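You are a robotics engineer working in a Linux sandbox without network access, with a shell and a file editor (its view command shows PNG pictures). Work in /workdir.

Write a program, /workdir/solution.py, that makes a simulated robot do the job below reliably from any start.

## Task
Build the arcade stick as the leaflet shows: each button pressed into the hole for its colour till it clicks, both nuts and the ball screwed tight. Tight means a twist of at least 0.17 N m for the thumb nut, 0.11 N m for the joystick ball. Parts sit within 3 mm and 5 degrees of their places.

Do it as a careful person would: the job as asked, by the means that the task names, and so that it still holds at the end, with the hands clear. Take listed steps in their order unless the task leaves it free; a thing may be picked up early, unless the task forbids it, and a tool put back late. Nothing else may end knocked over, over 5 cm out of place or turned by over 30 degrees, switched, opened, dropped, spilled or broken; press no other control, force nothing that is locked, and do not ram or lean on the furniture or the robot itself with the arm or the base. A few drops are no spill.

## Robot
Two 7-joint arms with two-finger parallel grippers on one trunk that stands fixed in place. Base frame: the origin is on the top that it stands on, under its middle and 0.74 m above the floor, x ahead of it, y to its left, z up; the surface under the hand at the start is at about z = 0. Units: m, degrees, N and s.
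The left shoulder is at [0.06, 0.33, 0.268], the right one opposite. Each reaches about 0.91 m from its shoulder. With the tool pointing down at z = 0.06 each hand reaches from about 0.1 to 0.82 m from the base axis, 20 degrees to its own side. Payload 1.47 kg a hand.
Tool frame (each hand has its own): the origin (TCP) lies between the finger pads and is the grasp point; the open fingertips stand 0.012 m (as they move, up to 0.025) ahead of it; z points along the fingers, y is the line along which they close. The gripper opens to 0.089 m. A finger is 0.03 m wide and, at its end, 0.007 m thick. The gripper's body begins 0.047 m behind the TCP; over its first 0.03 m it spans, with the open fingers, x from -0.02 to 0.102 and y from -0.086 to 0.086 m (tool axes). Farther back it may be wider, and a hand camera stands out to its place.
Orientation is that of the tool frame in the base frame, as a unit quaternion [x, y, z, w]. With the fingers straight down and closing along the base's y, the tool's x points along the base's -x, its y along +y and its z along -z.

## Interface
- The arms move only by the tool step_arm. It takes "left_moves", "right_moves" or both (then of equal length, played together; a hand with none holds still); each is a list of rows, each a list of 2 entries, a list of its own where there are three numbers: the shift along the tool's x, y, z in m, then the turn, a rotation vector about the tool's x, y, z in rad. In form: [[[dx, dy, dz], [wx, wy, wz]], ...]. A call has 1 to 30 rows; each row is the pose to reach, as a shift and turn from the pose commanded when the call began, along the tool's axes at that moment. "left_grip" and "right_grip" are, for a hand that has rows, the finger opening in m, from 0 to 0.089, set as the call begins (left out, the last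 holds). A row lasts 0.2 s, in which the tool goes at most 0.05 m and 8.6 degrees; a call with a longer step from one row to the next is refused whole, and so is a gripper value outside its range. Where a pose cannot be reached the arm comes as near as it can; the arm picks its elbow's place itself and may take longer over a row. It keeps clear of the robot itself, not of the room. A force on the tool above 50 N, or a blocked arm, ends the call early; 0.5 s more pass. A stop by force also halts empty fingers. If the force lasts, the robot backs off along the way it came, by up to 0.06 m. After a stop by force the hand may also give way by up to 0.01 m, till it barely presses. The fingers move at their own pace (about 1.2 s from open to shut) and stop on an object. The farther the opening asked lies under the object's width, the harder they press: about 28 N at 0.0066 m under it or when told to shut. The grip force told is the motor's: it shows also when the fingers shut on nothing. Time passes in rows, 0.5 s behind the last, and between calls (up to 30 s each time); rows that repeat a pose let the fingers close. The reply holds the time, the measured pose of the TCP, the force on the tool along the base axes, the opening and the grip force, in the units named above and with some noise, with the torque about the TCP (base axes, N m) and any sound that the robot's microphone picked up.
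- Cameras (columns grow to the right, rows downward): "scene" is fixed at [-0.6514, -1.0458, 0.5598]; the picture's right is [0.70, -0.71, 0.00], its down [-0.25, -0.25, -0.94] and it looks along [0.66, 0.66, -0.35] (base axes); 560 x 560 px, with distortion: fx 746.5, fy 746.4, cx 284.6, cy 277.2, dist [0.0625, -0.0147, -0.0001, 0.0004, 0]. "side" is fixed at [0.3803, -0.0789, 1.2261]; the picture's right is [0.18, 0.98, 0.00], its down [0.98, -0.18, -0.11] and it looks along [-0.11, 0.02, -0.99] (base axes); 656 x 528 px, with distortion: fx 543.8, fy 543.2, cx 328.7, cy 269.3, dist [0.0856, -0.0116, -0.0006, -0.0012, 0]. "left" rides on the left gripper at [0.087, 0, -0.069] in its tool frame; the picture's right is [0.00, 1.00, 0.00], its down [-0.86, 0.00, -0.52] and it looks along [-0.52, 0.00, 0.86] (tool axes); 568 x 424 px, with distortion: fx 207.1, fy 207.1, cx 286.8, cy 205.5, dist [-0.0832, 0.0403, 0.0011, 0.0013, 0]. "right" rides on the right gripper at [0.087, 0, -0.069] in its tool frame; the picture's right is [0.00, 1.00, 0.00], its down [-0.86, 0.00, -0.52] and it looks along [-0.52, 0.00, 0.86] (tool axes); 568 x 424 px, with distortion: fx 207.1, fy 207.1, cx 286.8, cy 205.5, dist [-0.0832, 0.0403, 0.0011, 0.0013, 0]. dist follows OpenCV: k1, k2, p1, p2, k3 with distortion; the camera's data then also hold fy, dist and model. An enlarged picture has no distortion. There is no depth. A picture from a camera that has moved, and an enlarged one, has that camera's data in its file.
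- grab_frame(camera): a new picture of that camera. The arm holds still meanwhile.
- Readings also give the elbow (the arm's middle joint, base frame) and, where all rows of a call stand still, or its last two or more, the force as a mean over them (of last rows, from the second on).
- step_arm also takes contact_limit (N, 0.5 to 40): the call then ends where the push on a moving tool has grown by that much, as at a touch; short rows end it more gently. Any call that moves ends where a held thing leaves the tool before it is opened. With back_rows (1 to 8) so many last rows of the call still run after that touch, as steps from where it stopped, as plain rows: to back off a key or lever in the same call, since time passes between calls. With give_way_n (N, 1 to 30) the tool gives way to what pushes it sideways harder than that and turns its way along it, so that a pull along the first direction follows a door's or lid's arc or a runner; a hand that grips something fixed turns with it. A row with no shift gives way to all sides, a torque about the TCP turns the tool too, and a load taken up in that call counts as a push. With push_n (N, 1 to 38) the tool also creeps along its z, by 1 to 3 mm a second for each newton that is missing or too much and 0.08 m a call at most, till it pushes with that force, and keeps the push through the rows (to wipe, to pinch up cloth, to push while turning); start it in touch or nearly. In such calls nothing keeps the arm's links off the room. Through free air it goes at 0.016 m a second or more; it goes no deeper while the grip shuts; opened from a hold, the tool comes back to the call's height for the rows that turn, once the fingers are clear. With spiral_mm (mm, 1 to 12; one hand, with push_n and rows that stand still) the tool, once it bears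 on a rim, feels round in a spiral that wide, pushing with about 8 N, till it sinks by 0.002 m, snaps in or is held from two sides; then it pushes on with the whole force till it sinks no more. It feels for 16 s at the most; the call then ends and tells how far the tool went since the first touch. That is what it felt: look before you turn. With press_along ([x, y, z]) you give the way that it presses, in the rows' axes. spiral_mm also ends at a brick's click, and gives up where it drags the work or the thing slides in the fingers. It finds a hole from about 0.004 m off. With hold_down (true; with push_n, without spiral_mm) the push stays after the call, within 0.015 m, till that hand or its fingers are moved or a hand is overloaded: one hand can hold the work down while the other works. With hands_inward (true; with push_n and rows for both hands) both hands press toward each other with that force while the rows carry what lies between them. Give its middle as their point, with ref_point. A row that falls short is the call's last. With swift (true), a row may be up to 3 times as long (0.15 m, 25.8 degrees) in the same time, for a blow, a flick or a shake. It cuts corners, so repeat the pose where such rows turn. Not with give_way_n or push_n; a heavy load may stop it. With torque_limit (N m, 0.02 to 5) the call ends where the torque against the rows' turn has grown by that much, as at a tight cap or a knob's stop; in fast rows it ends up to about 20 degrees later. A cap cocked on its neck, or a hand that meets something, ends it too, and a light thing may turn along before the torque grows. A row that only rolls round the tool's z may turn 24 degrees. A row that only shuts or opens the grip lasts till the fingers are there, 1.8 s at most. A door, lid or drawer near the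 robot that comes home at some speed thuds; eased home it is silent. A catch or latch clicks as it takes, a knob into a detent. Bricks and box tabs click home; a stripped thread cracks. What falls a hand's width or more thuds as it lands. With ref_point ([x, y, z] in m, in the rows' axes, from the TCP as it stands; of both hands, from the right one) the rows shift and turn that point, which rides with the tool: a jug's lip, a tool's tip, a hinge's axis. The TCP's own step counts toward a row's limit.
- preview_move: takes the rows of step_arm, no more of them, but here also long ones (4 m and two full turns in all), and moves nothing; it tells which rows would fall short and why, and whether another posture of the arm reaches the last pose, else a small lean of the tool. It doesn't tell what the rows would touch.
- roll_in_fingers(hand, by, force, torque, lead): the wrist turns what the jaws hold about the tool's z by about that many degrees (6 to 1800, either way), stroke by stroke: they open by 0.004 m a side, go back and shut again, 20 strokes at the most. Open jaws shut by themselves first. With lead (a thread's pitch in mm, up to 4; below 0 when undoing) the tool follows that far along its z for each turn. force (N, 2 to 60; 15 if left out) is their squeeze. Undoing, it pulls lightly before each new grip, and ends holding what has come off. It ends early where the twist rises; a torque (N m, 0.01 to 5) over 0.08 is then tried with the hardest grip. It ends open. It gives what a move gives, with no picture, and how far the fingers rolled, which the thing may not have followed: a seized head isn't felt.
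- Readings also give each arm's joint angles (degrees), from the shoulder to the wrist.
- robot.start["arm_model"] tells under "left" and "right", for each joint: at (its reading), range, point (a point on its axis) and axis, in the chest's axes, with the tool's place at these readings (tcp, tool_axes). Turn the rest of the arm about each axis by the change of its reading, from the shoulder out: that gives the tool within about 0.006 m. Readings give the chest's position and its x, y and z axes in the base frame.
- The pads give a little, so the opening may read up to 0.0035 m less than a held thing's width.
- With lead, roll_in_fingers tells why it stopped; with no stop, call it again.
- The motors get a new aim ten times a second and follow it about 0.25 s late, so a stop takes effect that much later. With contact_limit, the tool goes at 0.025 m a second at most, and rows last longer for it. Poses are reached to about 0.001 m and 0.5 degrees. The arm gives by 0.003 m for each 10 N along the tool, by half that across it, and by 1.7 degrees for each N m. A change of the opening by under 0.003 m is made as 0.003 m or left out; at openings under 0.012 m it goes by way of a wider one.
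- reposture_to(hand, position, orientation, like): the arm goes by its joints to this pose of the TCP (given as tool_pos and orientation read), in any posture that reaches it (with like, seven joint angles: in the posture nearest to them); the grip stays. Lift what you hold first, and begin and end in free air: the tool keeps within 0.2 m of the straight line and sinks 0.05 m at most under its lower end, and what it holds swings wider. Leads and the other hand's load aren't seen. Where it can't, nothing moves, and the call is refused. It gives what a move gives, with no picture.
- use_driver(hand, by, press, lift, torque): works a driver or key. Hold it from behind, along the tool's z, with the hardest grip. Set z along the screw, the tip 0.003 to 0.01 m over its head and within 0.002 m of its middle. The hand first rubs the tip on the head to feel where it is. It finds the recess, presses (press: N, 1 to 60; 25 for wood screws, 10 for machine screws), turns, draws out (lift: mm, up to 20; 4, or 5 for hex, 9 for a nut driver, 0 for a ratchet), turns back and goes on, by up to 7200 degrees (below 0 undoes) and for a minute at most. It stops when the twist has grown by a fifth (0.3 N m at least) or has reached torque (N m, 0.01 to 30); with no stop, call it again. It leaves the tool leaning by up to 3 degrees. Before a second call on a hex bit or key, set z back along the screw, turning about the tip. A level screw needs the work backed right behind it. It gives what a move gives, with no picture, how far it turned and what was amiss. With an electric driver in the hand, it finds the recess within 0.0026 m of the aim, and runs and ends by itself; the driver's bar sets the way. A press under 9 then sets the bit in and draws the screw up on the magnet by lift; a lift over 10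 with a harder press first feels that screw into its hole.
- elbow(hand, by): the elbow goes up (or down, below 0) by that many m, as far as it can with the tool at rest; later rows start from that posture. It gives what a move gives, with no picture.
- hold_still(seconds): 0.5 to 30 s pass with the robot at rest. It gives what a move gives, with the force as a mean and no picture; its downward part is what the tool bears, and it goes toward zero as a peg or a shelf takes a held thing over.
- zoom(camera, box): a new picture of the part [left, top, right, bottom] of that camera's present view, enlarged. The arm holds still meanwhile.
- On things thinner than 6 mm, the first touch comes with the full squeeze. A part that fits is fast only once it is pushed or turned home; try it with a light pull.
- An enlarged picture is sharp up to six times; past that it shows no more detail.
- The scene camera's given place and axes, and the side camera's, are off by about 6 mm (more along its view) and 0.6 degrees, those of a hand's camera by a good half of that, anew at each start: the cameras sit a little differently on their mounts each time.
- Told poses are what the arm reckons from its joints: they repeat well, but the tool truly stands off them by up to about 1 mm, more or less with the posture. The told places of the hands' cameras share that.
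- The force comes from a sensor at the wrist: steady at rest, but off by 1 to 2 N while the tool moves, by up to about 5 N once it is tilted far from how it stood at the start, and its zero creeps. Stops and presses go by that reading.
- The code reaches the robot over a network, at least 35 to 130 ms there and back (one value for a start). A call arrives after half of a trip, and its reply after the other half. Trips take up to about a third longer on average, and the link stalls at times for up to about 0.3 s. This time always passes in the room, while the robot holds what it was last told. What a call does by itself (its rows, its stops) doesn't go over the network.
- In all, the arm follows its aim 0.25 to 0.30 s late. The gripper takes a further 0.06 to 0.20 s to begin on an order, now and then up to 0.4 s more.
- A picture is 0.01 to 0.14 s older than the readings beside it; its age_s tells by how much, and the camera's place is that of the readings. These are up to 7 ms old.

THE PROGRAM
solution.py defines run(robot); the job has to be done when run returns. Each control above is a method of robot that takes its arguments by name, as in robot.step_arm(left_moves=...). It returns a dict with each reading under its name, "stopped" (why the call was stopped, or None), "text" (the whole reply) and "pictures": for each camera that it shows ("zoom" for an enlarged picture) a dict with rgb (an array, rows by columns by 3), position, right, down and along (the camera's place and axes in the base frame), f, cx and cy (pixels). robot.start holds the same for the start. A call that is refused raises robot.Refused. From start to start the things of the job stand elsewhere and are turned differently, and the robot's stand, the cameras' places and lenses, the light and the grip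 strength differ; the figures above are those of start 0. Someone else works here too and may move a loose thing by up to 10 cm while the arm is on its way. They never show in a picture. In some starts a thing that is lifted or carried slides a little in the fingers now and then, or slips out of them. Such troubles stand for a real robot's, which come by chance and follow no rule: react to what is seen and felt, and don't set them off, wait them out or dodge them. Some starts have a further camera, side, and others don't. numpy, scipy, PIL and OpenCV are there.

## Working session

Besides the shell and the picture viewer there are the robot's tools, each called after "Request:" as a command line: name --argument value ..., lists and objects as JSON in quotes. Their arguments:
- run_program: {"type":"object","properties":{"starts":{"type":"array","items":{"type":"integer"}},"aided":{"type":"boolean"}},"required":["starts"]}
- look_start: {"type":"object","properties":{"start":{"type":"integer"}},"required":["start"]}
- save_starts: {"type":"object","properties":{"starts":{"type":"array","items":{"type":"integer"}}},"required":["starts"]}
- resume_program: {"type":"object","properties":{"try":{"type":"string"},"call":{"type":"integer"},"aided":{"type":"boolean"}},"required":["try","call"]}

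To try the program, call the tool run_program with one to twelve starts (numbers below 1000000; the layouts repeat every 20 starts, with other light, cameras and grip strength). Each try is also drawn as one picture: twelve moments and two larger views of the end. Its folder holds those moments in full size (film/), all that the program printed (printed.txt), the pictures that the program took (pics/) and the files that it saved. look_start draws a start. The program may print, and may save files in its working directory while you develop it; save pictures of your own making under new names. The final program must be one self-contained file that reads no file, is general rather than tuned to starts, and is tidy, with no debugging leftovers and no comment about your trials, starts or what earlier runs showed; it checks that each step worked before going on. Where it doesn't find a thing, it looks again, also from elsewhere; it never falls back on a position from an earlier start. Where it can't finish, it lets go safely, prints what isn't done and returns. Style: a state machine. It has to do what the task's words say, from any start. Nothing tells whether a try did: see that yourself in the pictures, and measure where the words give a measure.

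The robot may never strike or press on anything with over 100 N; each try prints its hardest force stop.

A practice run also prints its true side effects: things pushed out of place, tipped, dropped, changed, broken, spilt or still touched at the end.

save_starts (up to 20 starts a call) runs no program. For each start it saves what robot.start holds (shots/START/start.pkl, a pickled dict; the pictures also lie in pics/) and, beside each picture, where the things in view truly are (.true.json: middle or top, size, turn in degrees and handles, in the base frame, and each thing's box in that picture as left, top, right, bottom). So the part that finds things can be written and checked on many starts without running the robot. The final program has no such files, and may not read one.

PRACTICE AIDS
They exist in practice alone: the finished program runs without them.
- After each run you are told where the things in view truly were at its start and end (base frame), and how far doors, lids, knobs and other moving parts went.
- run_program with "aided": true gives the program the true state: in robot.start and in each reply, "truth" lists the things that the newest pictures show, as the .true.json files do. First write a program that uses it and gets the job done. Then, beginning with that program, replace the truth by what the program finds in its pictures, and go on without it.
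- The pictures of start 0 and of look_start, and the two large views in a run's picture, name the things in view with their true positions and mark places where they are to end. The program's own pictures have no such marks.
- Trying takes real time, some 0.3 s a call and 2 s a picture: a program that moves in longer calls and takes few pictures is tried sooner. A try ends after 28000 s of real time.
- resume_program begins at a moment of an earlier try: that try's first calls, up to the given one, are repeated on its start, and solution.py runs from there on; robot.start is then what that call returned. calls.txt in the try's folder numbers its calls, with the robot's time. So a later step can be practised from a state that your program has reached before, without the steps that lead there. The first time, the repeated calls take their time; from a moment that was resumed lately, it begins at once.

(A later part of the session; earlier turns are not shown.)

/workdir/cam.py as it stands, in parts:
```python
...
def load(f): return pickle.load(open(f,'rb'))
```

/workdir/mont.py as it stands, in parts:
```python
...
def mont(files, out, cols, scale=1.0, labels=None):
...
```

```bash
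cd /workdir && cat src/s2_models.py src/s3_arm.py dev_head.py mkexp.sh exp.py; cat m1.py m2.py measure.py; cat mont.py cam.py
```

```text
# ---------------------------------------------------------------- what tells a part from its background
# Each contrast is higher on the part, and scaled so that a step of 1 is the weakest true edge.

def shares(rgb):
    return (rgb + 4) / (rgb.sum(axis=-1, keepdims=True) + 12)


def blue(rgb):
    return shares(rgb) @ np.array([-0.5, -0.5, 1.0]) / 0.02


def green(rgb):
    return shares(rgb) @ np.array([-0.7, 1.0, -0.3]) / 0.03


def red(rgb):
    return shares(rgb) @ np.array([1.0, -1.5, 0.5]) / 0.05


def bright(rgb):
    return np.log(rgb.mean(axis=-1) + 8) / 0.06


def dark(rgb):
    return -bright(rgb)


def darkest(rgb):
    """Like dark, but blind to the edges of shadows next to a black part."""
    level = dark(rgb)
    return np.maximum(level, level.max(axis=-1, keepdims=True) - 8)


def grey(rgb):
    s = shares(rgb)
    return (s[..., 2] - s[..., 0]) / 0.02


# ---------------------------------------------------------------- kinematics

TOOL_DOWN = np.diag([-1.0, 1.0, -1.0])


def tool_at(p, yaw, lean=0.0):
    """The tool pointing down with its camera looking toward yaw; lean tips the wrist that way, camera on top."""
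    return Pose(p, about_z(yaw) @ rotation([0, np.radians(lean), 0]) @ TOOL_DOWN)


def tool_yaw(tool):
    return heading(tool.R[:, 1]) - 90


class Chain:
    """The kinematics of one arm. Angles are in degrees."""

    def __init__(self, model, chest):
        self.zero = np.array(model["at"], float)
        self.limits = np.array(model["range"], float)
        self.points = chest(model["point"])
        self.axes = unit(np.array(model["axis"], float)) @ chest.R.T
        self.tool = chest @ Pose(model["tcp"], Rotation.from_matrix(np.array(model["tool_axes"]).T).as_matrix())
        self.shoulder = self.points[1]

    def forward(self, q):
        """The tool's pose, and a point on each joint's axis and the axis."""
        R, p = np.eye(3), np.zeros(3)
        points, axes = np.empty((7, 3)), np.empty((7, 3))
        for i, angle in enumerate(np.radians(q - self.zero)):
            points[i], axes[i] = R @ self.points[i] + p, R @ self.axes[i]
            R = R @ rotation(self.axes[i] * angle)
            p = points[i] - R @ self.points[i]
        return Pose(p, R) @ self.tool, points, axes

    def follow(self, target, q, free=np.ones(7), rounds=30):
        """The posture next to q that reaches target by the free joints, or None."""
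        q = np.array(q, float)
        for _ in range(rounds):
            tool, points, axes = self.forward(q)
            error = np.concatenate([target.p - tool.p, 0.3 * cv2.Rodrigues(target.R @ tool.R.T)[0][:, 0]])
            size = np.linalg.norm(error)
            if size < 0.8 * MM:
                return q
            jacobian = np.vstack([np.cross(axes, tool.p - points).T, 0.3 * axes.T]) * free
            step = jacobian.T @ np.linalg.solve(jacobian @ jacobian.T + 1e-4 * np.eye(6), error * min(1, 0.1 / size))
            q += np.degrees(step)
        return None

    def margin(self, q):
        return float(np.minimum(q - self.limits[:, 0], self.limits[:, 1] - q).min())

    def upright(self, target, swing=0.0):
        """The posture with the elbow up, or swung by that angle of the third joint, that reaches target."""
        wrist = target.p - 0.2 * target.R[:, 2] - self.shoulder
        q = np.array([heading(wrist) * self.axes[0, 2], 0, swing, 120, 0, 60, 0.0])
        q[0] += (wrap(heading(wrist) - heading(self.forward(q)[1][5] - self.shoulder))) * self.axes[0, 2]
        tool, _, axes = self.forward(q)
        q[6] = wrap(tool_yaw(target) - tool_yaw(tool)) * np.sign(axes[6, 2])
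        q = self.follow(target, q, np.array([1, 1, 0, 1, 1, 1, 1]))
        return None if q is None else np.concatenate([q[:6], [wrap(q[6])]])
import pickle
class Bot:
    def __init__(s, robot):
        s.r = robot; s.last = robot.start
        chest = Pose(robot.start['chest position'], np.array(robot.start['chest axes']).T)
        s.ch = {h: Chain(robot.start['arm_model'][h], chest) for h in ('left', 'right')} if 'arm_model' in robot.start else None
    def pose(s, h): return Pose(s.last[h+'_tool_pos'], Rotation.from_quat(s.last[h+'_orientation']).as_matrix())
    def call(s, name, show=None, **k):
        r = getattr(s.r, name)(**k)
        if 'left_tool_pos' in r: s.last = r
        if show:
            h = show; extra = [l for l in r['text'].split('\n') if not l.startswith(('left_', 'right_', 'chest', 't:', 'left joints', 'right joints'))]
            print(r['t'], name, r[h+'_tool_pos'], 'q', np.round(r[h+'_joint angles']).astype(int), 'F', r[h+'_ft_force'], 'T', r[h+'_torque'], 'w', r[h+'_width'], r[h+'_finger_force'], r['stopped'] or '', *extra)
        return r
    def move(s, h, T, grip=None, step=0.04, still=1, **k):
        D = s.pose(h).inverse() @ T; w = rotation_vector(D.R)
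        n = max(1, int(np.ceil(max(np.linalg.norm(D.p)/step, np.degrees(np.linalg.norm(w))/8))))
        rows = [[(D.p*(i+1)/n).tolist(), (w*(i+1)/n).tolist()] for i in range(n)]
        a = {h+'_moves': (rows+rows[-1:]*still)[:30]}
        if grip is not None: a[h+'_grip'] = grip
        return s.call('step_arm', h, **a, **k)
    def still(s, h, n, grip=None, **k):
        a = {h+'_moves': [[[0, 0, 0], [0, 0, 0]]]*n}
        if grip is not None: a[h+'_grip'] = grip
        return s.call('step_arm', h, **a, **k)
    def goto(s, h, T, like=None):
        if like is None: like = s.ch[h].upright(T)
        print('  like', None if like is None else like.round())
        k = {} if like is None else dict(like=[float(a) for a in like])
        return s.call('reposture_to', h, hand=h, position=T.p.tolist(), orientation=Rotation.from_matrix(T.R).as_quat().tolist(), **k)
    def shot(s, cam, name, box=None):
        r = s.call('grab_frame', camera=cam) if box is None else s.call('zoom', camera=cam, box=box)
        pic = dict(r['pictures'][cam if box is None else 'zoom'])
        pic['read'] = {k: v for k, v in s.last.items() if k not in ('pictures', 'text')}; pic['cam'] = cam
        cv2.imwrite(name+'.png', pic['rgb'][..., ::-1]); pickle.dump(pic, open(name+'.pkl', 'wb'))
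        return pic
    def truth(s, name):
        for t in s.last.get('truth', []):
            if name in t['name']: print('   truth', t['name'], t['centre'], t['yaw'], t['tilt'])
cat src/s1_geom.py src/s2_models.py src/s3_arm.py dev_head.py exp.py > solution.py
def run(robot):
    b = Bot(robot); h = 'right'
    G = tool_at([.35, -.4, .15], 150); b.goto(h, G)
    def seq(name, moves, **k):
        nonlocal G
        out = []
        for d, n, st in moves:
            d = np.array(d)*MM
            rows = [[(d*(j+1)/n).tolist(), [0, 0, 0]] for j in range(n)]; rows += rows[-1:]*st
            b.call('step_arm', right_moves=rows, **k); G = G.nudged(np.r_[d, 0, 0, 0])
            out.append(' '.join(f'{v:.1f}' for v in (G.inverse() @ b.pose(h)).p*1e3))
        print(name, ' | '.join(out))
    seq('zero', [([0, 0, 0], 1, 0)]*4)
    seq('x.2', [([.2, 0, 0], 1, 0)]*8)
    seq('x1', [([1, 0, 0], 1, 0)]*8)
    seq('z2', [([0, 0, 2], 1, 0)]*8)
    seq('z-2s', [([0, 0, -2], 1, 3)]*8)
    seq('z10', [([0, 0, 10], 5, 1), ([0, 0, -10], 5, 1)]*4)
    seq('z10c', [([0, 0, 10], 5, 1), ([0, 0, -10], 5, 1)]*4, contact_limit=5)
    seq('y30', [([0, 30, 0], 2, 1), ([0, -30, 0], 2, 1)]*4)
    seq('zero', [([0, 0, 0], 1, 0)]*4)
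    base = np.array([.06, -.33, 0]); az = -104; u = about_z(az)[:, 0]
    b.still(h, 5, 0.045); b.goto(h, tool_at(base+u*.3+UP*.12, az+180))
    def prev(T):
        D = b.pose(h).inverse() @ T
        return robot.preview_move(**{h+'_moves': [[D.p.tolist(), rotation_vector(D.R).tolist()]]})['text']
    for r in (.12, .105):
        for dy in (0, 90, 180):
            for lean in (0, 10, 20, 30):
                T = tool_at(base+u*r+UP*.05, az+180+dy); T = Pose(T.p, rotation(np.cross(UP, u)*np.radians(lean)) @ T.R)
                t = prev(T); print(r, dy, lean, t[-150:].replace('degrees', 'deg').replace('reaches the last pose', ''))
exec(open('measure.py').read())
from mont import mont
Dn='runs/005_start0/'
def case(d,eye):
    outer=Box(0,0,d['L'],d['W'],0,d['H'],(30,16)); inner=Box(0,0,d['L']-2*d['t'],d['W']-2*d['t'],d['zf'],d['H'],(30,16))
    posts=[Cylinder(-d['sx'],d['sy'],d['pd'],d['zf'],d['pz']),Cylinder(d['sx'],-d['sy'],d['pd'],d['zf'],d['pz'])]
    g=[]
    e=outer.ring(d['H']); e.where(np.sum(e.outward*(eye-e.points),1)<0); g.append(e.shown_by(grey))
    g.append(inner.ring(d['H'],True).shown_by(bright))
    fo=Box(d['jx'],d['jy'],d['fo'],d['fo'],d['zf'],d['fz'],10); fi=Box(d['jx'],d['jy'],d['fi'],d['fi'],d['zf'],d['fz'],10)
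    ins=[fo.outline(eye),fi.outline(eye,True)]+[Box(d['bx'],d['by']+s*d['ry'],d['rl'],d['rw'],d['zf'],d['rz'],(20,1)).outline(eye) for s in(1,-1)]
    ins+=[Cylinder(d['bx']+s*d['px'],d['py'],d['pind'],d['zf']+.002,d['zf']+.008).flanks(eye,3) for s in(1,-1)]
    for e in ins:
        ray=eye-e.points; c=e.points+ray*((d['H']-e.points[:,2])/ray[:,2])[:,None]
        g.append(e.where(inner.covers(c,-2*MM)&~hidden(e.points,eye,posts)).shown_by(darkest))
    g+=[p.ring(d['pz']).shown_by(bright) for p in posts]
    return g
dims=dict(L=280,W=160,H=45,t=5,zf=4,sx=122,sy=62,pd=16,pz=44,jx=-88,jy=-7,fo=63,fi=55,fz=12,bx=38,by=-5,ry=24,rl=140,rw=4,rz=8,px=63,py=27,pind=4)
vs=[V(Dn+f'{n}{k}.pkl') for n in('case','casel','caser') for k in range(4)]
d,pose,mount=measure(case,dims,[],flat(.298,-.05,0,-90),vs,freedom(),1,[8,6,5,4,3])
d,pose,mount=measure(case,dims,[k for k in dims if k not in('L',)],pose,vs,freedom((10,10,0),(0,0,5)),1,[4,3,3,2,2,1.5,1,1,.7,.7],mount)
np.save('my/mount0.npy',mount)
mont([draw(vs[k],pose,case(d,pose.inverse()(vs[k].pose.p)),s=1.5) for k in(1,4,6,9)],'my/a.png',2)
for v in vs:
    f=fit_model(lambda e:case(d,e),pose,[v],freedom((10,10,10),(0,0,5)),1.5*MM); print(((f.pose.p-pose.p)*1e3).round(2),round(f.pose.yaw-pose.yaw,2),round(f.support,2),f.count)
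exec(open('measure.py').read())
from mont import mont
Dn='runs/005_start0/'
H=[(-14,5),(24,20),(62,20),(100,13),(-14,-35),(24,-20),(62,-20),(100,-27)]
def panel(d,eye):
    g=[Box(0,0,d['L'],d['W'],-.004,0,(30,18)).outline(eye)]
    g+=[Cylinder(d[f'x{i}'],d[f'y{i}'],d['hd'],-.004,0,24).outline(eye,True) for i in range(8)]
    g+=[Cylinder(d['stx'],d['sty'],d['std'],-.004,0,24).outline(eye,True),Cylinder(d['jx'],d['jy'],d['jd'],-.004,0,24).outline(eye,True)]
    g+=[Cylinder(-s*d['sx'],s*d['sy'],d['sd'],-.004,0,12).outline(eye,True) for s in(1,-1)]
    return [e.shown_by(blue) for e in g]
dims=dict(L=280,W=160,hd=30,stx=-35,sty=52,std=24,jx=-85,jy=-7,jd=22,sx=122,sy=62,sd=7)
for i,(x,y) in enumerate(H): dims[f'x{i}']=x; dims[f'y{i}']=y
vs=[V(Dn+f'panel{k}.pkl') for k in range(4)]
d,pose,mount=measure(panel,dims,[],flat(.27,.296,0.028,-108),vs,freedom(),1,[8,6,5,4,3,2])
d,pose,mount=measure(panel,dims,list(dims)[2:],pose,vs,freedom((10,10,0),(0,0,5)),1,[2,2,1.5,1,1,.7,.7],mount)
ims=[draw(vs[k],pose,panel(d,pose.inverse()(vs[k].pose.p)),s=1.2) for k in(0,1)]
exec(open('m1.py').read().split("Dn=")[1].split('\n',1)[1].split('dims=')[0])
dims=dict(L=280,W=160,H=46,t=6,zf=6,sx=122,sy=62,pd=16,pz=46,jx=-85,jy=-7,fo=64,fi=56,fz=16,bx=40,by=-5.5,ry=24,rl=140,rw=4,rz=9,px=62,py=28,pind=4)
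vs=[V(Dn+f'{n}{k}.pkl') for n in('case','casel','caser') for k in range(4)]
d,pose,m2=measure(case,dims,[k for k in dims],flat(.299,-.0504,0,-90.1),vs,freedom((10,10,0),(0,0,5)),0,[3,3,2,2,1.5,1.5,1,1,.7,.7],mount)
ims+=[draw(vs[k],pose,case(d,pose.inverse()(vs[k].pose.p)),s=1.2) for k in(4,6)]
def joy(d,eye):
    b=Box(0,0,d['a'],d['b'],0,d['h'],14); sh=Cylinder(0,0,d['sd'],d['h'],d['sz'])
    e=b.ring(d['h']); e.where(~hidden(e.points,eye,[sh])); front=np.sum(e.outward*(eye-e.points),1)>0
    e2=b.outline(eye); e2.where(front)
    e3=b.ring(d['h']); e3.where(~front&~hidden(e3.points,eye,[Cylinder(0,0,.011,0,.08)]))
    return [e.where(front).shown_by(bright),e2.shown_by(darkest),e3.shown_by(grey)]
vs=[V(Dn+f'joy{k}.pkl') for k in range(4)]
dims=dict(a=54,b=54,h=34,sd=9,sz=68)
d,pose,m2=measure(joy,dims,['a','b','h'],flat(.477,-.035,0,-14),vs,freedom((10,10,0),(0,0,5)),0,[5,3,3,2,2,1.5,1.5,1,1,.7,.7],mount)
ims+=[draw(vs[k],pose,joy(d,pose.inverse()(vs[k].pose.p)),s=1.2) for k in(1,)]
def board(d,eye):
    blk=Box(d['cx'],d['cy'],d['cl'],d['cw'],0,d['ch'],(8,4))
    g=[Box(0,0,d['L'],d['W'],-d['t'],0,(24,14)).outline(eye)]+[Cylinder(s*d['px'],d['py'],d['pd'],-d['t'],0,12).outline(eye,True) for s in(1,-1)]
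    return [e.shown_by(green) for e in g]+[blk.outline(eye).shown_by(lambda c:-green(c))]
vs=[V(Dn+f'board{k}.pkl') for k in range(4)]
dims=dict(L=144,W=76,t=1.6,px=62,py=29,pd=5.5,cx=0,cy=0,cl=32,cw=16,ch=12)
g=flat(.506,.297,.011,-131).nudged([0,0,0,0,-np.radians(8),0])
d,pose,m2=measure(board,dims,[],g,vs,freedom((10,10,10),(8,8,5)),0,[12,8,5,3,3,2],mount)
d,pose,m2=measure(board,dims,list(dims),pose,vs,freedom((10,10,10),(8,8,5)),0,[3,2,2,1.5,1.5,1,1,.7,.7],mount)
ims+=[draw(vs[k],pose,board(d,pose.inverse()(vs[k].pose.p)),s=1.2) for k in(1,)]
mont(ims,'my/a.png',3); np.save('my/mount0.npy',mount)
import sys,pickle
exec(open('src/s1_geom.py').read()); exec(open('src/s2_models.py').read())
def V(f,mount=np.zeros(6)):
    p=pickle.load(open(f,'rb')); return View(p,p['read'][p['cam']+'_width'],mount)
def draw(view,pose,groups,reach=1e-3,blockers=(),s=2):
    im=cv2.resize(np.clip(view.rgb,0,255).astype(np.uint8)[...,::-1],None,fx=s,fy=s,interpolation=cv2.INTER_CUBIC)
    m=match_edges(view,pose,groups,reach,blockers)
    for p,q,f in zip(view.project(pose(m.points)),m.pixels,m.found):
        cv2.circle(im,tuple(np.int32(((p+.5)*s-.5)*16)),20,(0,255,255),-1,cv2.LINE_AA,4)
        if f: cv2.circle(im,tuple(np.int32(((q+.5)*s-.5)*16)),14,(255,0,255),-1,cv2.LINE_AA,4)
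    return im
def measure(model,dims,free,guess,views,sigma,calib,reaches,mount=np.zeros(6)):
    """dims in mm"""
    sg=np.concatenate([sigma,freedom((6,6,6),(.7,.7,.7))*calib,np.full(len(free),4*MM)]); x=np.zeros(len(sg))
    def D(x):
        d={k:v*MM for k,v in dims.items()}
        for i,k in enumerate(free): d[k]+=x[12+i]
        return d
    for reach in reaches:
        pose=guess.nudged(x[:6])
        for v in views: v.pose=v.told.nudged(x[6:12]+mount)
        eyes=[pose.inverse()(v.pose.p) for v in views]
        ms=[match_edges(v,pose,model(D(x),e),reach*MM) for v,e in zip(views,eyes)]
        # linearise model points in the dims
        x0=x.copy(); pts=lambda x:[np.concatenate([g.points for g in model(D(x),e)])[m.index] for m,e in zip(ms,eyes)]
        P0=pts(x0); J=[[np.clip((a-b)/1e-6,-3,3) for a,b in zip(pts(x0+np.eye(len(x))[12+i]*1e-6),P0)] for i in range(len(free))]
        def err(x):
            pose=guess.nudged(x[:6]); out=[]
            for k,(m,v) in enumerate(zip(ms,views)):
                m.points=P0[k]+sum(J[i][k]*(x[12+i]-x0[12+i]) for i in range(len(free)))
                out.append(m.errors(v.told.nudged(x[6:12]+mount).inverse()@pose)[m.found])
            return np.concatenate(out)
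        sc=np.concatenate([m.scale[m.found] for m in ms])
        x=solve(err,x,sg,np.maximum(.4*reach*MM*sc,.7))
    e=err(x); print('n',len(e),'med px',np.median(abs(e)).round(2),'mm',np.median(abs(e)/sc*1e3).round(3))
    d=D(x); print({k:round(float(v)*1e3,2) for k,v in d.items()}); pose=guess.nudged(x[:6])
    print('pose',pose.p.round(4),round(pose.yaw,2),round(pose.tilt,2),'mount',((x[6:9]+mount[:3])*1e3).round(2),np.degrees(x[9:12]+mount[3:]).round(3))
    return d,pose,x[6:12]+mount
import cv2, sys, numpy as np
def mont(files, out, cols, scale=1.0, labels=None):
    ims=[cv2.imread(f) if isinstance(f,str) else f for f in files]
    h=max(i.shape[0] for i in ims); w=max(i.shape[1] for i in ims)
    rows=(len(ims)+cols-1)//cols
    M=np.zeros((rows*h,cols*w,3),np.uint8)
    for k,i in enumerate(ims):
        i=i.copy()
        if labels: cv2.putText(i,str(labels[k]),(5,22),0,0.7,(0,255,255),2)
        M[k//cols*h:k//cols*h+i.shape[0],k%cols*w:k%cols*w+i.shape[1]]=i
    if scale!=1: M=cv2.resize(M,None,fx=scale,fy=scale,interpolation=cv2.INTER_AREA if scale<1 else cv2.INTER_CUBIC)
    cv2.imwrite(out,M)
if __name__=='__main__':
    out=sys.argv[1]; cols=int(sys.argv[2]); sc=float(sys.argv[3]); fs=sys.argv[4:]
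    import os
    mont(fs,out,cols,sc,[os.path.basename(f)[:-4] for f in fs])
import numpy as np, cv2, pickle
def proj(p,P):
    A=np.array([p['right'],p['down'],p['along']]); q=(np.asarray(P)-p['position'])@A.T
    x=q[...,0]/q[...,2]; y=q[...,1]/q[...,2]
    if 'dist' in p:
        k1,k2,p1,p2,k3=p['dist']; r2=x*x+y*y; k=1+k1*r2+k2*r2*r2
        x,y=x*k+2*p1*x*y+p2*(r2+2*x*x), y*k+p1*(r2+2*y*y)+2*p2*x*y
    return np.stack([p['cx']+p['f']*x,p['cy']+p.get('fy',p['f'])*y],-1)
def ortho(p,c,yaw,w,h,z,res):
    """image right = object x, image up = object y"""
    a=np.radians(yaw); X,Y=np.meshgrid(np.arange(-w/2,w/2,res),-np.arange(-h/2,h/2,res))
    P=np.stack([c[0]+X*np.cos(a)-Y*np.sin(a),c[1]+X*np.sin(a)+Y*np.cos(a),X*0+z],-1)
    uv=proj(p,P).astype(np.float32)
    return cv2.remap(p['rgb'],uv[...,0],uv[...,1],cv2.INTER_LINEAR)[...,::-1].copy()
def load(f): return pickle.load(open(f,'rb'))
```

View /workdir/start0/pics/000_side.png

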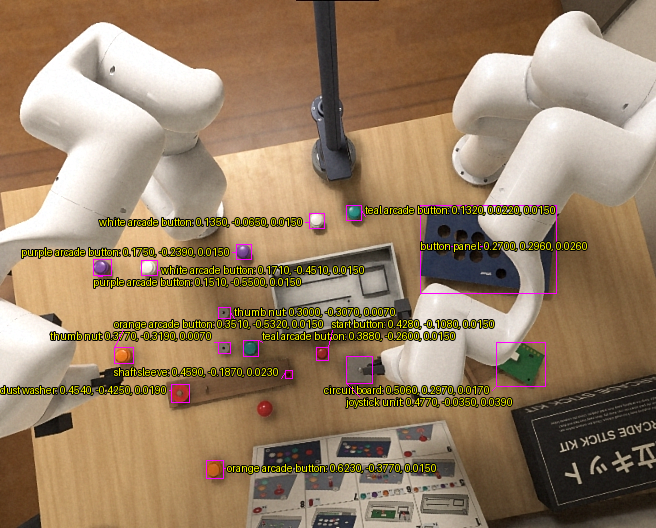

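View /workdir/start0/pics/000_scene.png

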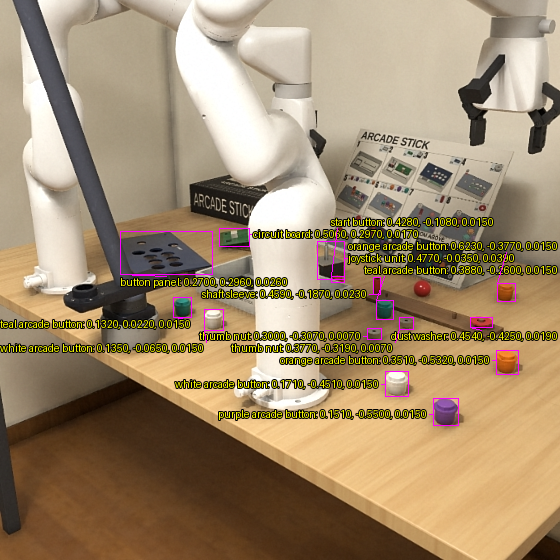

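View /workdir/my/leaf.png

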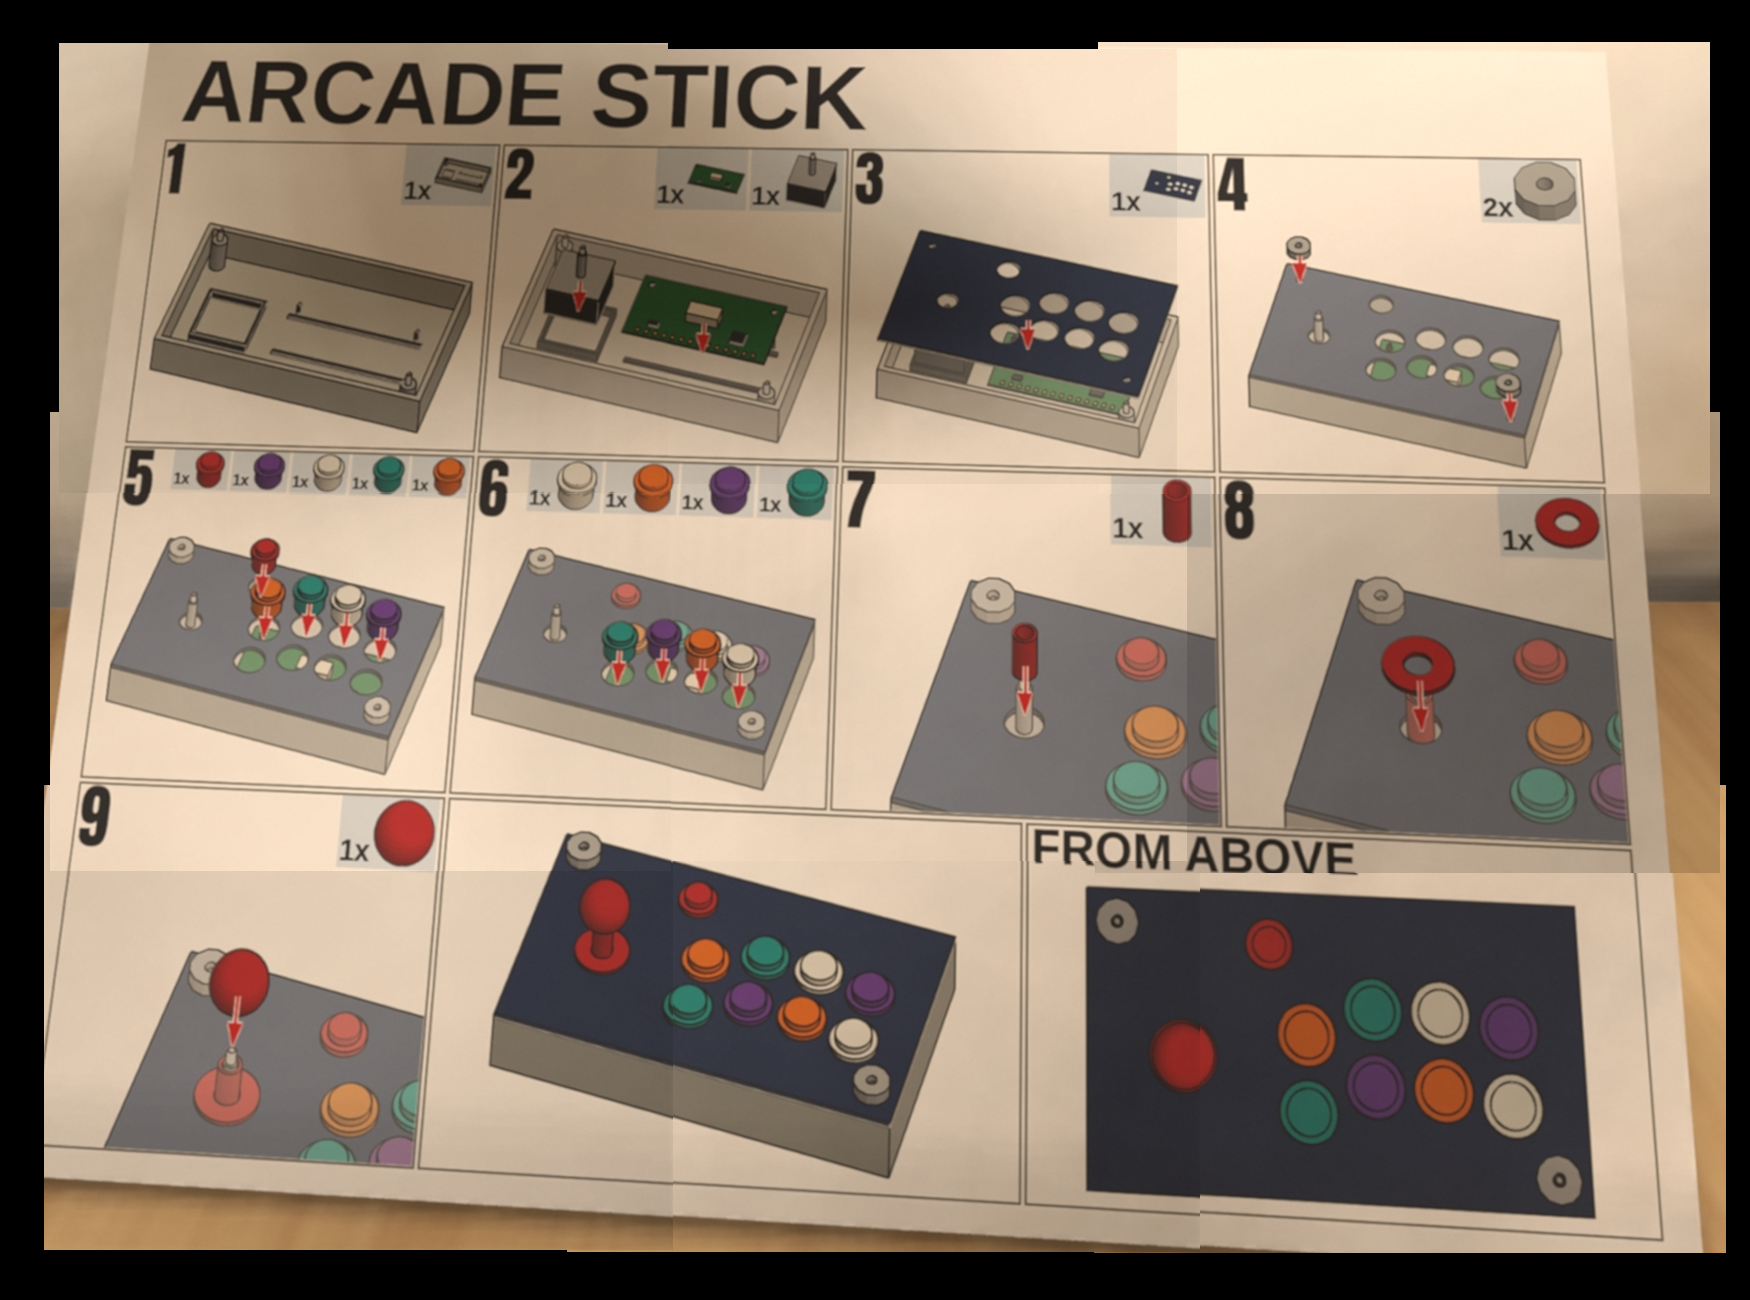

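```bash
cd /workdir && ls shots/0 shots/0/pics runs; python3 -c "
import json,glob
for f in glob.glob('shots/0/**/*side*.true.json',recursive=True):
    d=json.load(open(f))
    print(type(d))
    for t in (d if isinstance(d,list) else d.get('things',d)): print(t)
"
```

```text
runs:
002_start0
003_start0
004_start0
005_start0
006_start0
007_start1
008_start1

shots/0:
pics
start.pkl

shots/0/pics:
000_left.json
000_left.png
000_left.true.json
000_right.json
000_right.png
000_right.true.json
000_scene.json
000_scene.png
000_scene.true.json
000_side.json
000_side.png
000_side.true.json
<class 'dict'>
{'name': 'circuit board', 'centre': [0.506, 0.297, 0.017], 'size': [0.144, 0.076, 0.014], 'yaw': -131.0, 'tilt': 8, 'foot_top_z': [0.0, 0.034], 'box': [496, 342, 545, 386]}
{'name': 'joystick unit', 'centre': [0.477, -0.035, 0.039], 'size': [0.054, 0.054, 0.078], 'yaw': -14.0, 'tilt': 0, 'foot_top_z': [0.0, 0.078], 'box': [346, 356, 372, 383]}
{'name': 'button panel', 'centre': [0.27, 0.296, 0.026], 'size': [0.28, 0.16, 0.004], 'yaw': -108.0, 'tilt': 0, 'foot_top_z': [0.024, 0.028], 'box': [420, 205, 556, 293]}
{'name': 'shaft sleeve', 'centre': [0.459, -0.187, 0.023], 'size': [0.014, 0.014, 0.03], 'yaw': -28.0, 'tilt': 0, 'foot_top_z': [0.008, 0.038], 'box': [285, 370, 292, 378]}
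{'name': 'dust washer', 'centre': [0.454, -0.425, 0.019], 'size': [0.038, 0.038, 0.002], 'yaw': -90.0, 'tilt': 0, 'foot_top_z': [0.018, 0.021], 'box': [171, 384, 189, 402]}
{'name': 'thumb nut', 'centre': [0.3, -0.307, 0.007], 'size': [0.025, 0.025, 0.013], 'yaw': 4.0, 'tilt': 0, 'foot_top_z': [0.0, 0.013], 'box': [218, 307, 230, 318]}
{'name': 'thumb nut', 'centre': [0.377, -0.319, 0.007], 'size': [0.025, 0.025, 0.013], 'yaw': -135.0, 'tilt': 0, 'foot_top_z': [0.0, 0.013], 'box': [218, 342, 230, 353]}
{'name': 'orange arcade button', 'centre': [0.351, -0.532, 0.015], 'size': [0.033, 0.033, 0.031], 'yaw': -153.0, 'tilt': 0, 'foot_top_z': [0.0, 0.031], 'box': [114, 347, 133, 363]}
{'name': 'teal arcade button', 'centre': [0.132, 0.022, 0.015], 'size': [0.033, 0.033, 0.031], 'yaw': -54.0, 'tilt': 0, 'foot_top_z': [0.0, 0.031], 'box': [346, 205, 361, 220]}
{'name': 'white arcade button', 'centre': [0.135, -0.065, 0.015], 'size': [0.033, 0.033, 0.031], 'yaw': -141.0, 'tilt': 0, 'foot_top_z': [0.0, 0.031], 'box': [309, 213, 324, 228]}
{'name': 'purple arcade button', 'centre': [0.175, -0.239, 0.015], 'size': [0.033, 0.033, 0.031], 'yaw': -50.0, 'tilt': 0, 'foot_top_z': [0.0, 0.031], 'box': [236, 244, 251, 259]}
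{'name': 'teal arcade button', 'centre': [0.388, -0.26, 0.015], 'size': [0.033, 0.033, 0.031], 'yaw': 61.0, 'tilt': 0, 'foot_top_z': [0.0, 0.031], 'box': [243, 340, 258, 356]}
{'name': 'purple arcade button', 'centre': [0.151, -0.55, 0.015], 'size': [0.033, 0.033, 0.031], 'yaw': 78.0, 'tilt': 0, 'foot_top_z': [0.0, 0.031], 'box': [93, 259, 111, 275]}
{'name': 'orange arcade button', 'centre': [0.623, -0.377, 0.015], 'size': [0.033, 0.033, 0.031], 'yaw': -5.0, 'tilt': 0, 'foot_top_z': [0.0, 0.031], 'box': [206, 460, 223, 478]}
{'name': 'white arcade button', 'centre': [0.171, -0.451, 0.015], 'size': [0.033, 0.033, 0.031], 'yaw': -15.0, 'tilt': 0, 'foot_top_z': [0.0, 0.031], 'box': [141, 260, 157, 275]}
{'name': 'start button', 'centre': [0.428, -0.108, 0.015], 'size': [0.027, 0.027, 0.031], 'yaw': -42.0, 'tilt': 0, 'foot_top_z': [0.0, 0.031], 'box': [316, 347, 328, 360]}
```

```bash
cd /workdir && cat > truths.py <<'EOF'
import json,glob,numpy as np
def truth(k):
    out={}
    for f in sorted(glob.glob(f'shots/{k%20}/pics/*.true.json')):
        d=json.load(open(f))
        for t in d['things']:
            out[(t['name'],tuple(t['centre']))]=t
    return list(out.values())
EOF
python3 -c "
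import json
d=json.load(open('shots/0/pics/000_side.true.json')); print(d.keys())
"
cat > plot.py <<'EOF'
from truths import *
import cv2
from mont import mont
ims=[]
S=330
def px(x,y): return (int((0.75-y)*S),int((0.72-x)*S))
col={'orange':(0,128,255),'teal':(140,140,0),'white':(255,255,255),'purple':(160,40,140),'start':(0,0,255),'thumb':(128,128,128),'shaft':(0,0,160),'dust':(80,80,255),'circuit':(0,160,0),'joystick':(0,0,0),'button':(120,40,20)}
for k in range(20):
    im=np.full((int(.8*S),int(1.52*S),3),(130,170,200),np.uint8)
    for b in((.06,.33),(.06,-.33),(0,0)): cv2.circle(im,px(*b),int(.06*S),(220,220,220),-1)
    T=truth(k)
    for t in T:
        c=col[t['name'].split()[0]]; x,y,_=t['centre']; a,b,_=t['size']
        if a>.05:
            r=np.radians(t['yaw']); R=np.array([[np.cos(r),-np.sin(r)],[np.sin(r),np.cos(r)]])
            P=[px(*(np.array([x,y])+R@np.array([sx*a/2,sy*b/2]))) for sx,sy in((1,1),(1,-1),(-1,-1),(-1,1))]
            cv2.fillPoly(im,[np.array(P)],c)
        else: cv2.circle(im,px(x,y),int(a/2*S+.5),c,-1)
    cv2.putText(im,f'{k} n={len(T)}',(3,15),0,.5,(0,0,0),1)
    cv2.rectangle(im,(0,0),(im.shape[1]-1,im.shape[0]-1),(0,0,0),1)
    ims.append(im)
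mont(ims,'my/a.png',4)
EOF
python3 plot.py
```

```text
dict_keys(['time_s', 'things'])
```

View /workdir/my/a.png

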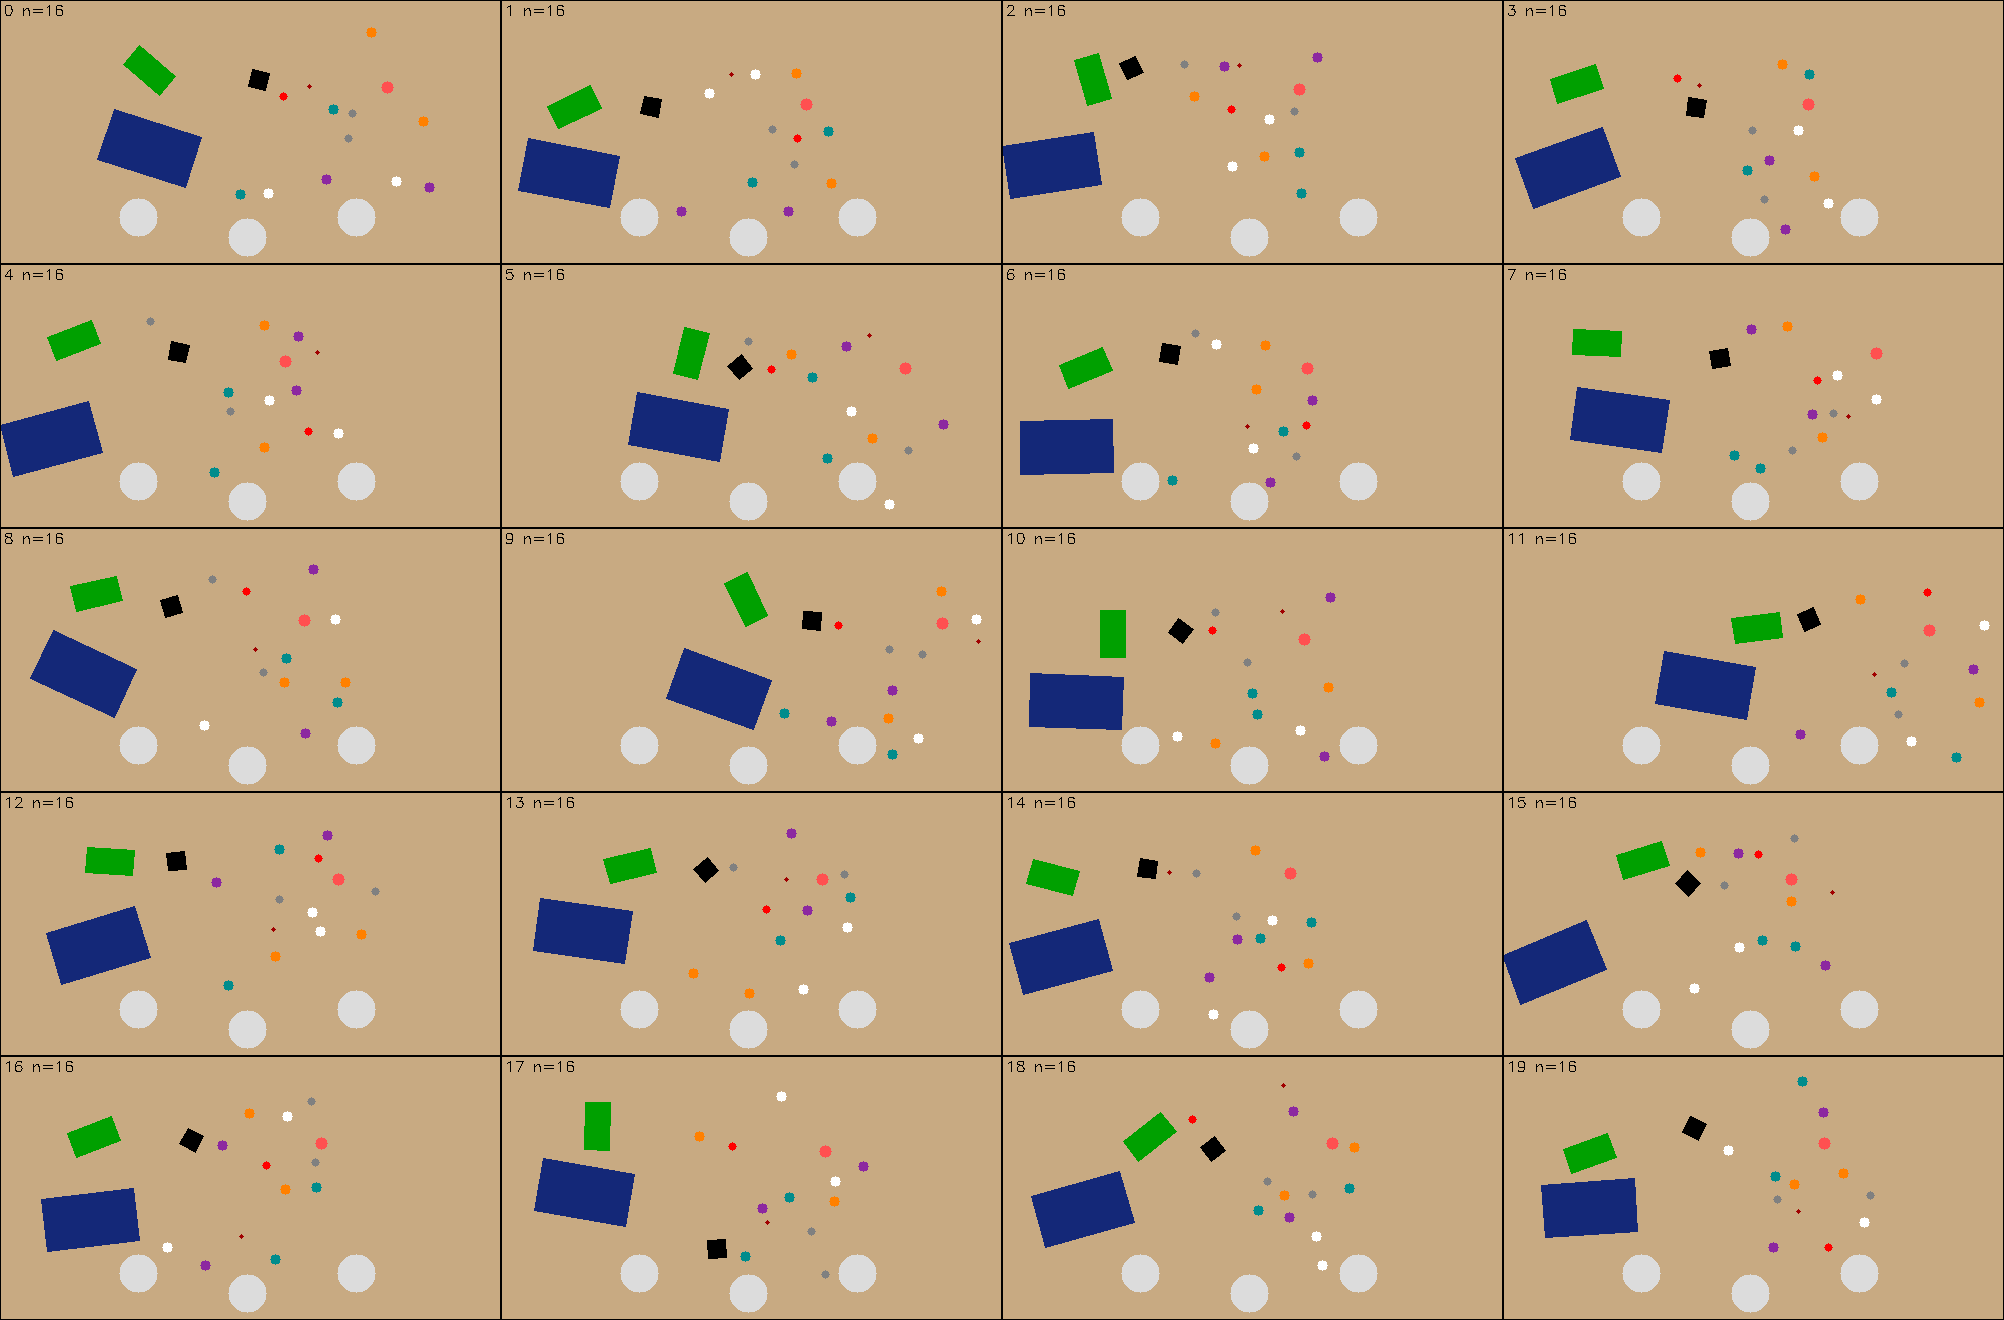

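```bash
cd /workdir && python3 - <<'EOF'
import pickle,cv2,numpy as np
from mont import mont
ims=[];lab=[]
for k in range(20):
    s=pickle.load(open(f'shots/{k}/start.pkl','rb'))
    print(k,list(s['pictures']),np.round(s['pictures']['scene']['position'],2),s['left_tool_pos'],s['right_tool_pos'],np.round(s['left_joint angles']).astype(int),np.round(s['right_joint angles']).astype(int), np.round(s['chest position'],3))
    if k in (9,11,5,4):
        for c in ('scene','left'): ims.append(s['pictures'][c]['rgb'][...,::-1].copy()); lab.append(f'{k}{c}')
mont(ims,'my/a.png',4,0.8,lab)
EOF
```

```text
0 ['scene', 'right', 'left', 'side'] [-0.65 -1.05  0.56] [0.4605, 0.046, 0.2249] [0.3901, -0.4735, 0.3538] [  18    4   18  112   -2   63 -144] [-64 -27  30 118  14  86 143] [-0.     0.     0.268]
1 ['scene', 'right', 'left', 'side'] [ 0.28 -0.73  0.36] [0.3857, 0.3529, 0.3293] [0.5007, -0.0213, 0.2461] [-52 -38  34 127  20  86 155] [  13   14   24   98   -6   69 -141] [0.    0.    0.268]
2 ['scene', 'right', 'left', 'side'] [ 0.06 -0.67  0.52] [0.3983, 0.3195, 0.3376] [0.3824, -0.0847, 0.3395] [  78  -52  -47  122  -35   97 -141] [  46  -14   -8  114   -2   81 -141] [0.    0.    0.268]
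3 ['scene', 'right', 'left', 'side'] [ 0.68 -0.59  0.56] [0.3531, 0.2993, 0.348] [0.4604, -0.0493, 0.3423] [  54  -44  -31  128  -21   92 -150] [  30    2    5   96    0   82 -145] [-0.    -0.     0.268]
4 ['scene', 'right', 'left', 'side'] [ 0.02 -1.05  0.53] [0.4052, 0.2242, 0.2814] [0.4508, -0.1046, 0.266] [  82  -40  -50  129  -30   81 -135] [  30   -5    0  116    0   69 -150] [-0.     0.     0.268]
5 ['scene', 'right', 'left', 'side'] [-0.55 -1.61  0.47] [0.5275, 0.0485, 0.3409] [0.3608, -0.2907, 0.313] [   6   16   30   81   -8   86 -144] [  70  -52  -40  132  -31   92 -139] [-0.     0.     0.268]
6 ['scene', 'right', 'left', 'side'] [ 0.45 -0.61  0.51] [0.3844, 0.378, 0.3403] [0.3904, -0.0289, 0.3363] [-42 -33  24 125  13  85 158] [  38   -6    4  106    0   80 -138] [ 0.    -0.     0.268]
7 ['scene', 'right', 'left', 'side'] [0.25 0.96 0.57] [0.4623, 0.0, 0.326] [0.4606, -0.4823, 0.3154] [  31    8    9   91   -1   81 -140] [-67 -14  41 113   9  77 151] [-0.    -0.     0.268]
8 ['scene', 'right', 'left', 'side'] [ 0.45 -0.78  0.37] [0.4051, 0.2245, 0.3106] [0.4508, -0.1053, 0.2579] [  83  -40  -48  124  -29   86 -135] [  30   -5    0  117    0   67 -150] [0.    0.    0.268]
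9 ['scene', 'right', 'left', 'side'] [ 0.4  -1.46  0.68] [0.4622, -0.0248, 0.2765] [0.0682, -0.7304, 0.3253] [  25   12   18   95   -4   74 -136] [-87 -15  -2 117   0  78  92] [ 0.    -0.     0.268]
10 ['scene', 'right', 'left', 'side'] [ 0.5  -0.87  0.49] [0.3453, 0.185, 0.3396] [0.6652, -0.3303, 0.2162] [  50  -33  -17  127   -9   85 -143] [ -40   40   58   81  -34   78 -160] [-0.     0.     0.268]
11 ['scene', 'right', 'left', 'side'] [-0.74 -1.15  0.48] [0.4578, -0.0671, 0.2603] [0.0679, -0.7305, 0.3264] [  41   17    5   90   -2   73 -134] [-86 -15  -2 117   0  79  92] [ 0.    -0.     0.268]
12 ['scene', 'right', 'left', 'side'] [ 0.19 -0.83  0.48] [0.4262, 0.18, 0.2658] [0.4283, -0.1762, 0.2781] [  39  -16  -15  127   -4   69 -154] [  82  -26  -50  124  -20   74 -140] [-0.    -0.     0.268]
13 ['scene', 'right', 'left', 'side'] [ 0.43 -1.13  0.53] [0.4197, 0.1942, 0.2947] [0.4359, -0.1554, 0.2979] [  39  -19  -16  124   -5   74 -155] [  83  -21  -50  118  -16   76 -141] [0.    0.    0.268]
14 ['scene', 'right', 'left', 'side'] [ 0.62 -0.96  0.53] [0.4097, 0.3587, 0.3129] [0.3898, -0.0361, 0.2999] [-37 -28  26 127  12  79 164] [  38   -7    4  113    0   74 -139] [0.    0.    0.268]
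15 ['scene', 'right', 'left', 'side'] [0.16 1.17 0.55] [0.4219, 0.1891, 0.2464] [0.4232, -0.1889, 0.2662] [  38  -17  -15  131   -5   66 -155] [  81  -28  -50  127  -23   74 -139] [0.    0.    0.268]
16 ['scene', 'right', 'left', 'side'] [ 0.49 -1.08  0.5 ] [0.4225, 0.1889, 0.3018] [0.4388, -0.1467, 0.2656] [  39  -18  -15  123   -5   75 -154] [  83  -18  -52  122  -15   70 -142] [0.    0.    0.268]
17 ['scene', 'right', 'left', 'side'] [ 0.72 -0.73  0.41] [0.4217, 0.1921, 0.259] [0.4215, -0.1905, 0.2879] [  38  -18  -15  129   -5   68 -155] [  81  -29  -49  124  -22   77 -139] [ 0.    -0.     0.268]
18 ['scene', 'right', 'left', 'side'] [ 0.67 -0.73  0.35] [0.4521, 0.2582, 0.2887] [0.3663, -0.1399, 0.3171] [  74  -28  -52  122  -23   77 -150] [  62  -26  -25  125  -11   79 -138] [0.    0.    0.268]
19 ['scene', 'right', 'left', 'side'] [0.16 1.03 0.58] [0.3861, 0.0679, 0.2902] [0.416, -0.203, 0.295] [  40  -12   -1  119    0   73 -141] [  80  -32  -48  124  -24   79 -139] [-0.    -0.     0.268]
```

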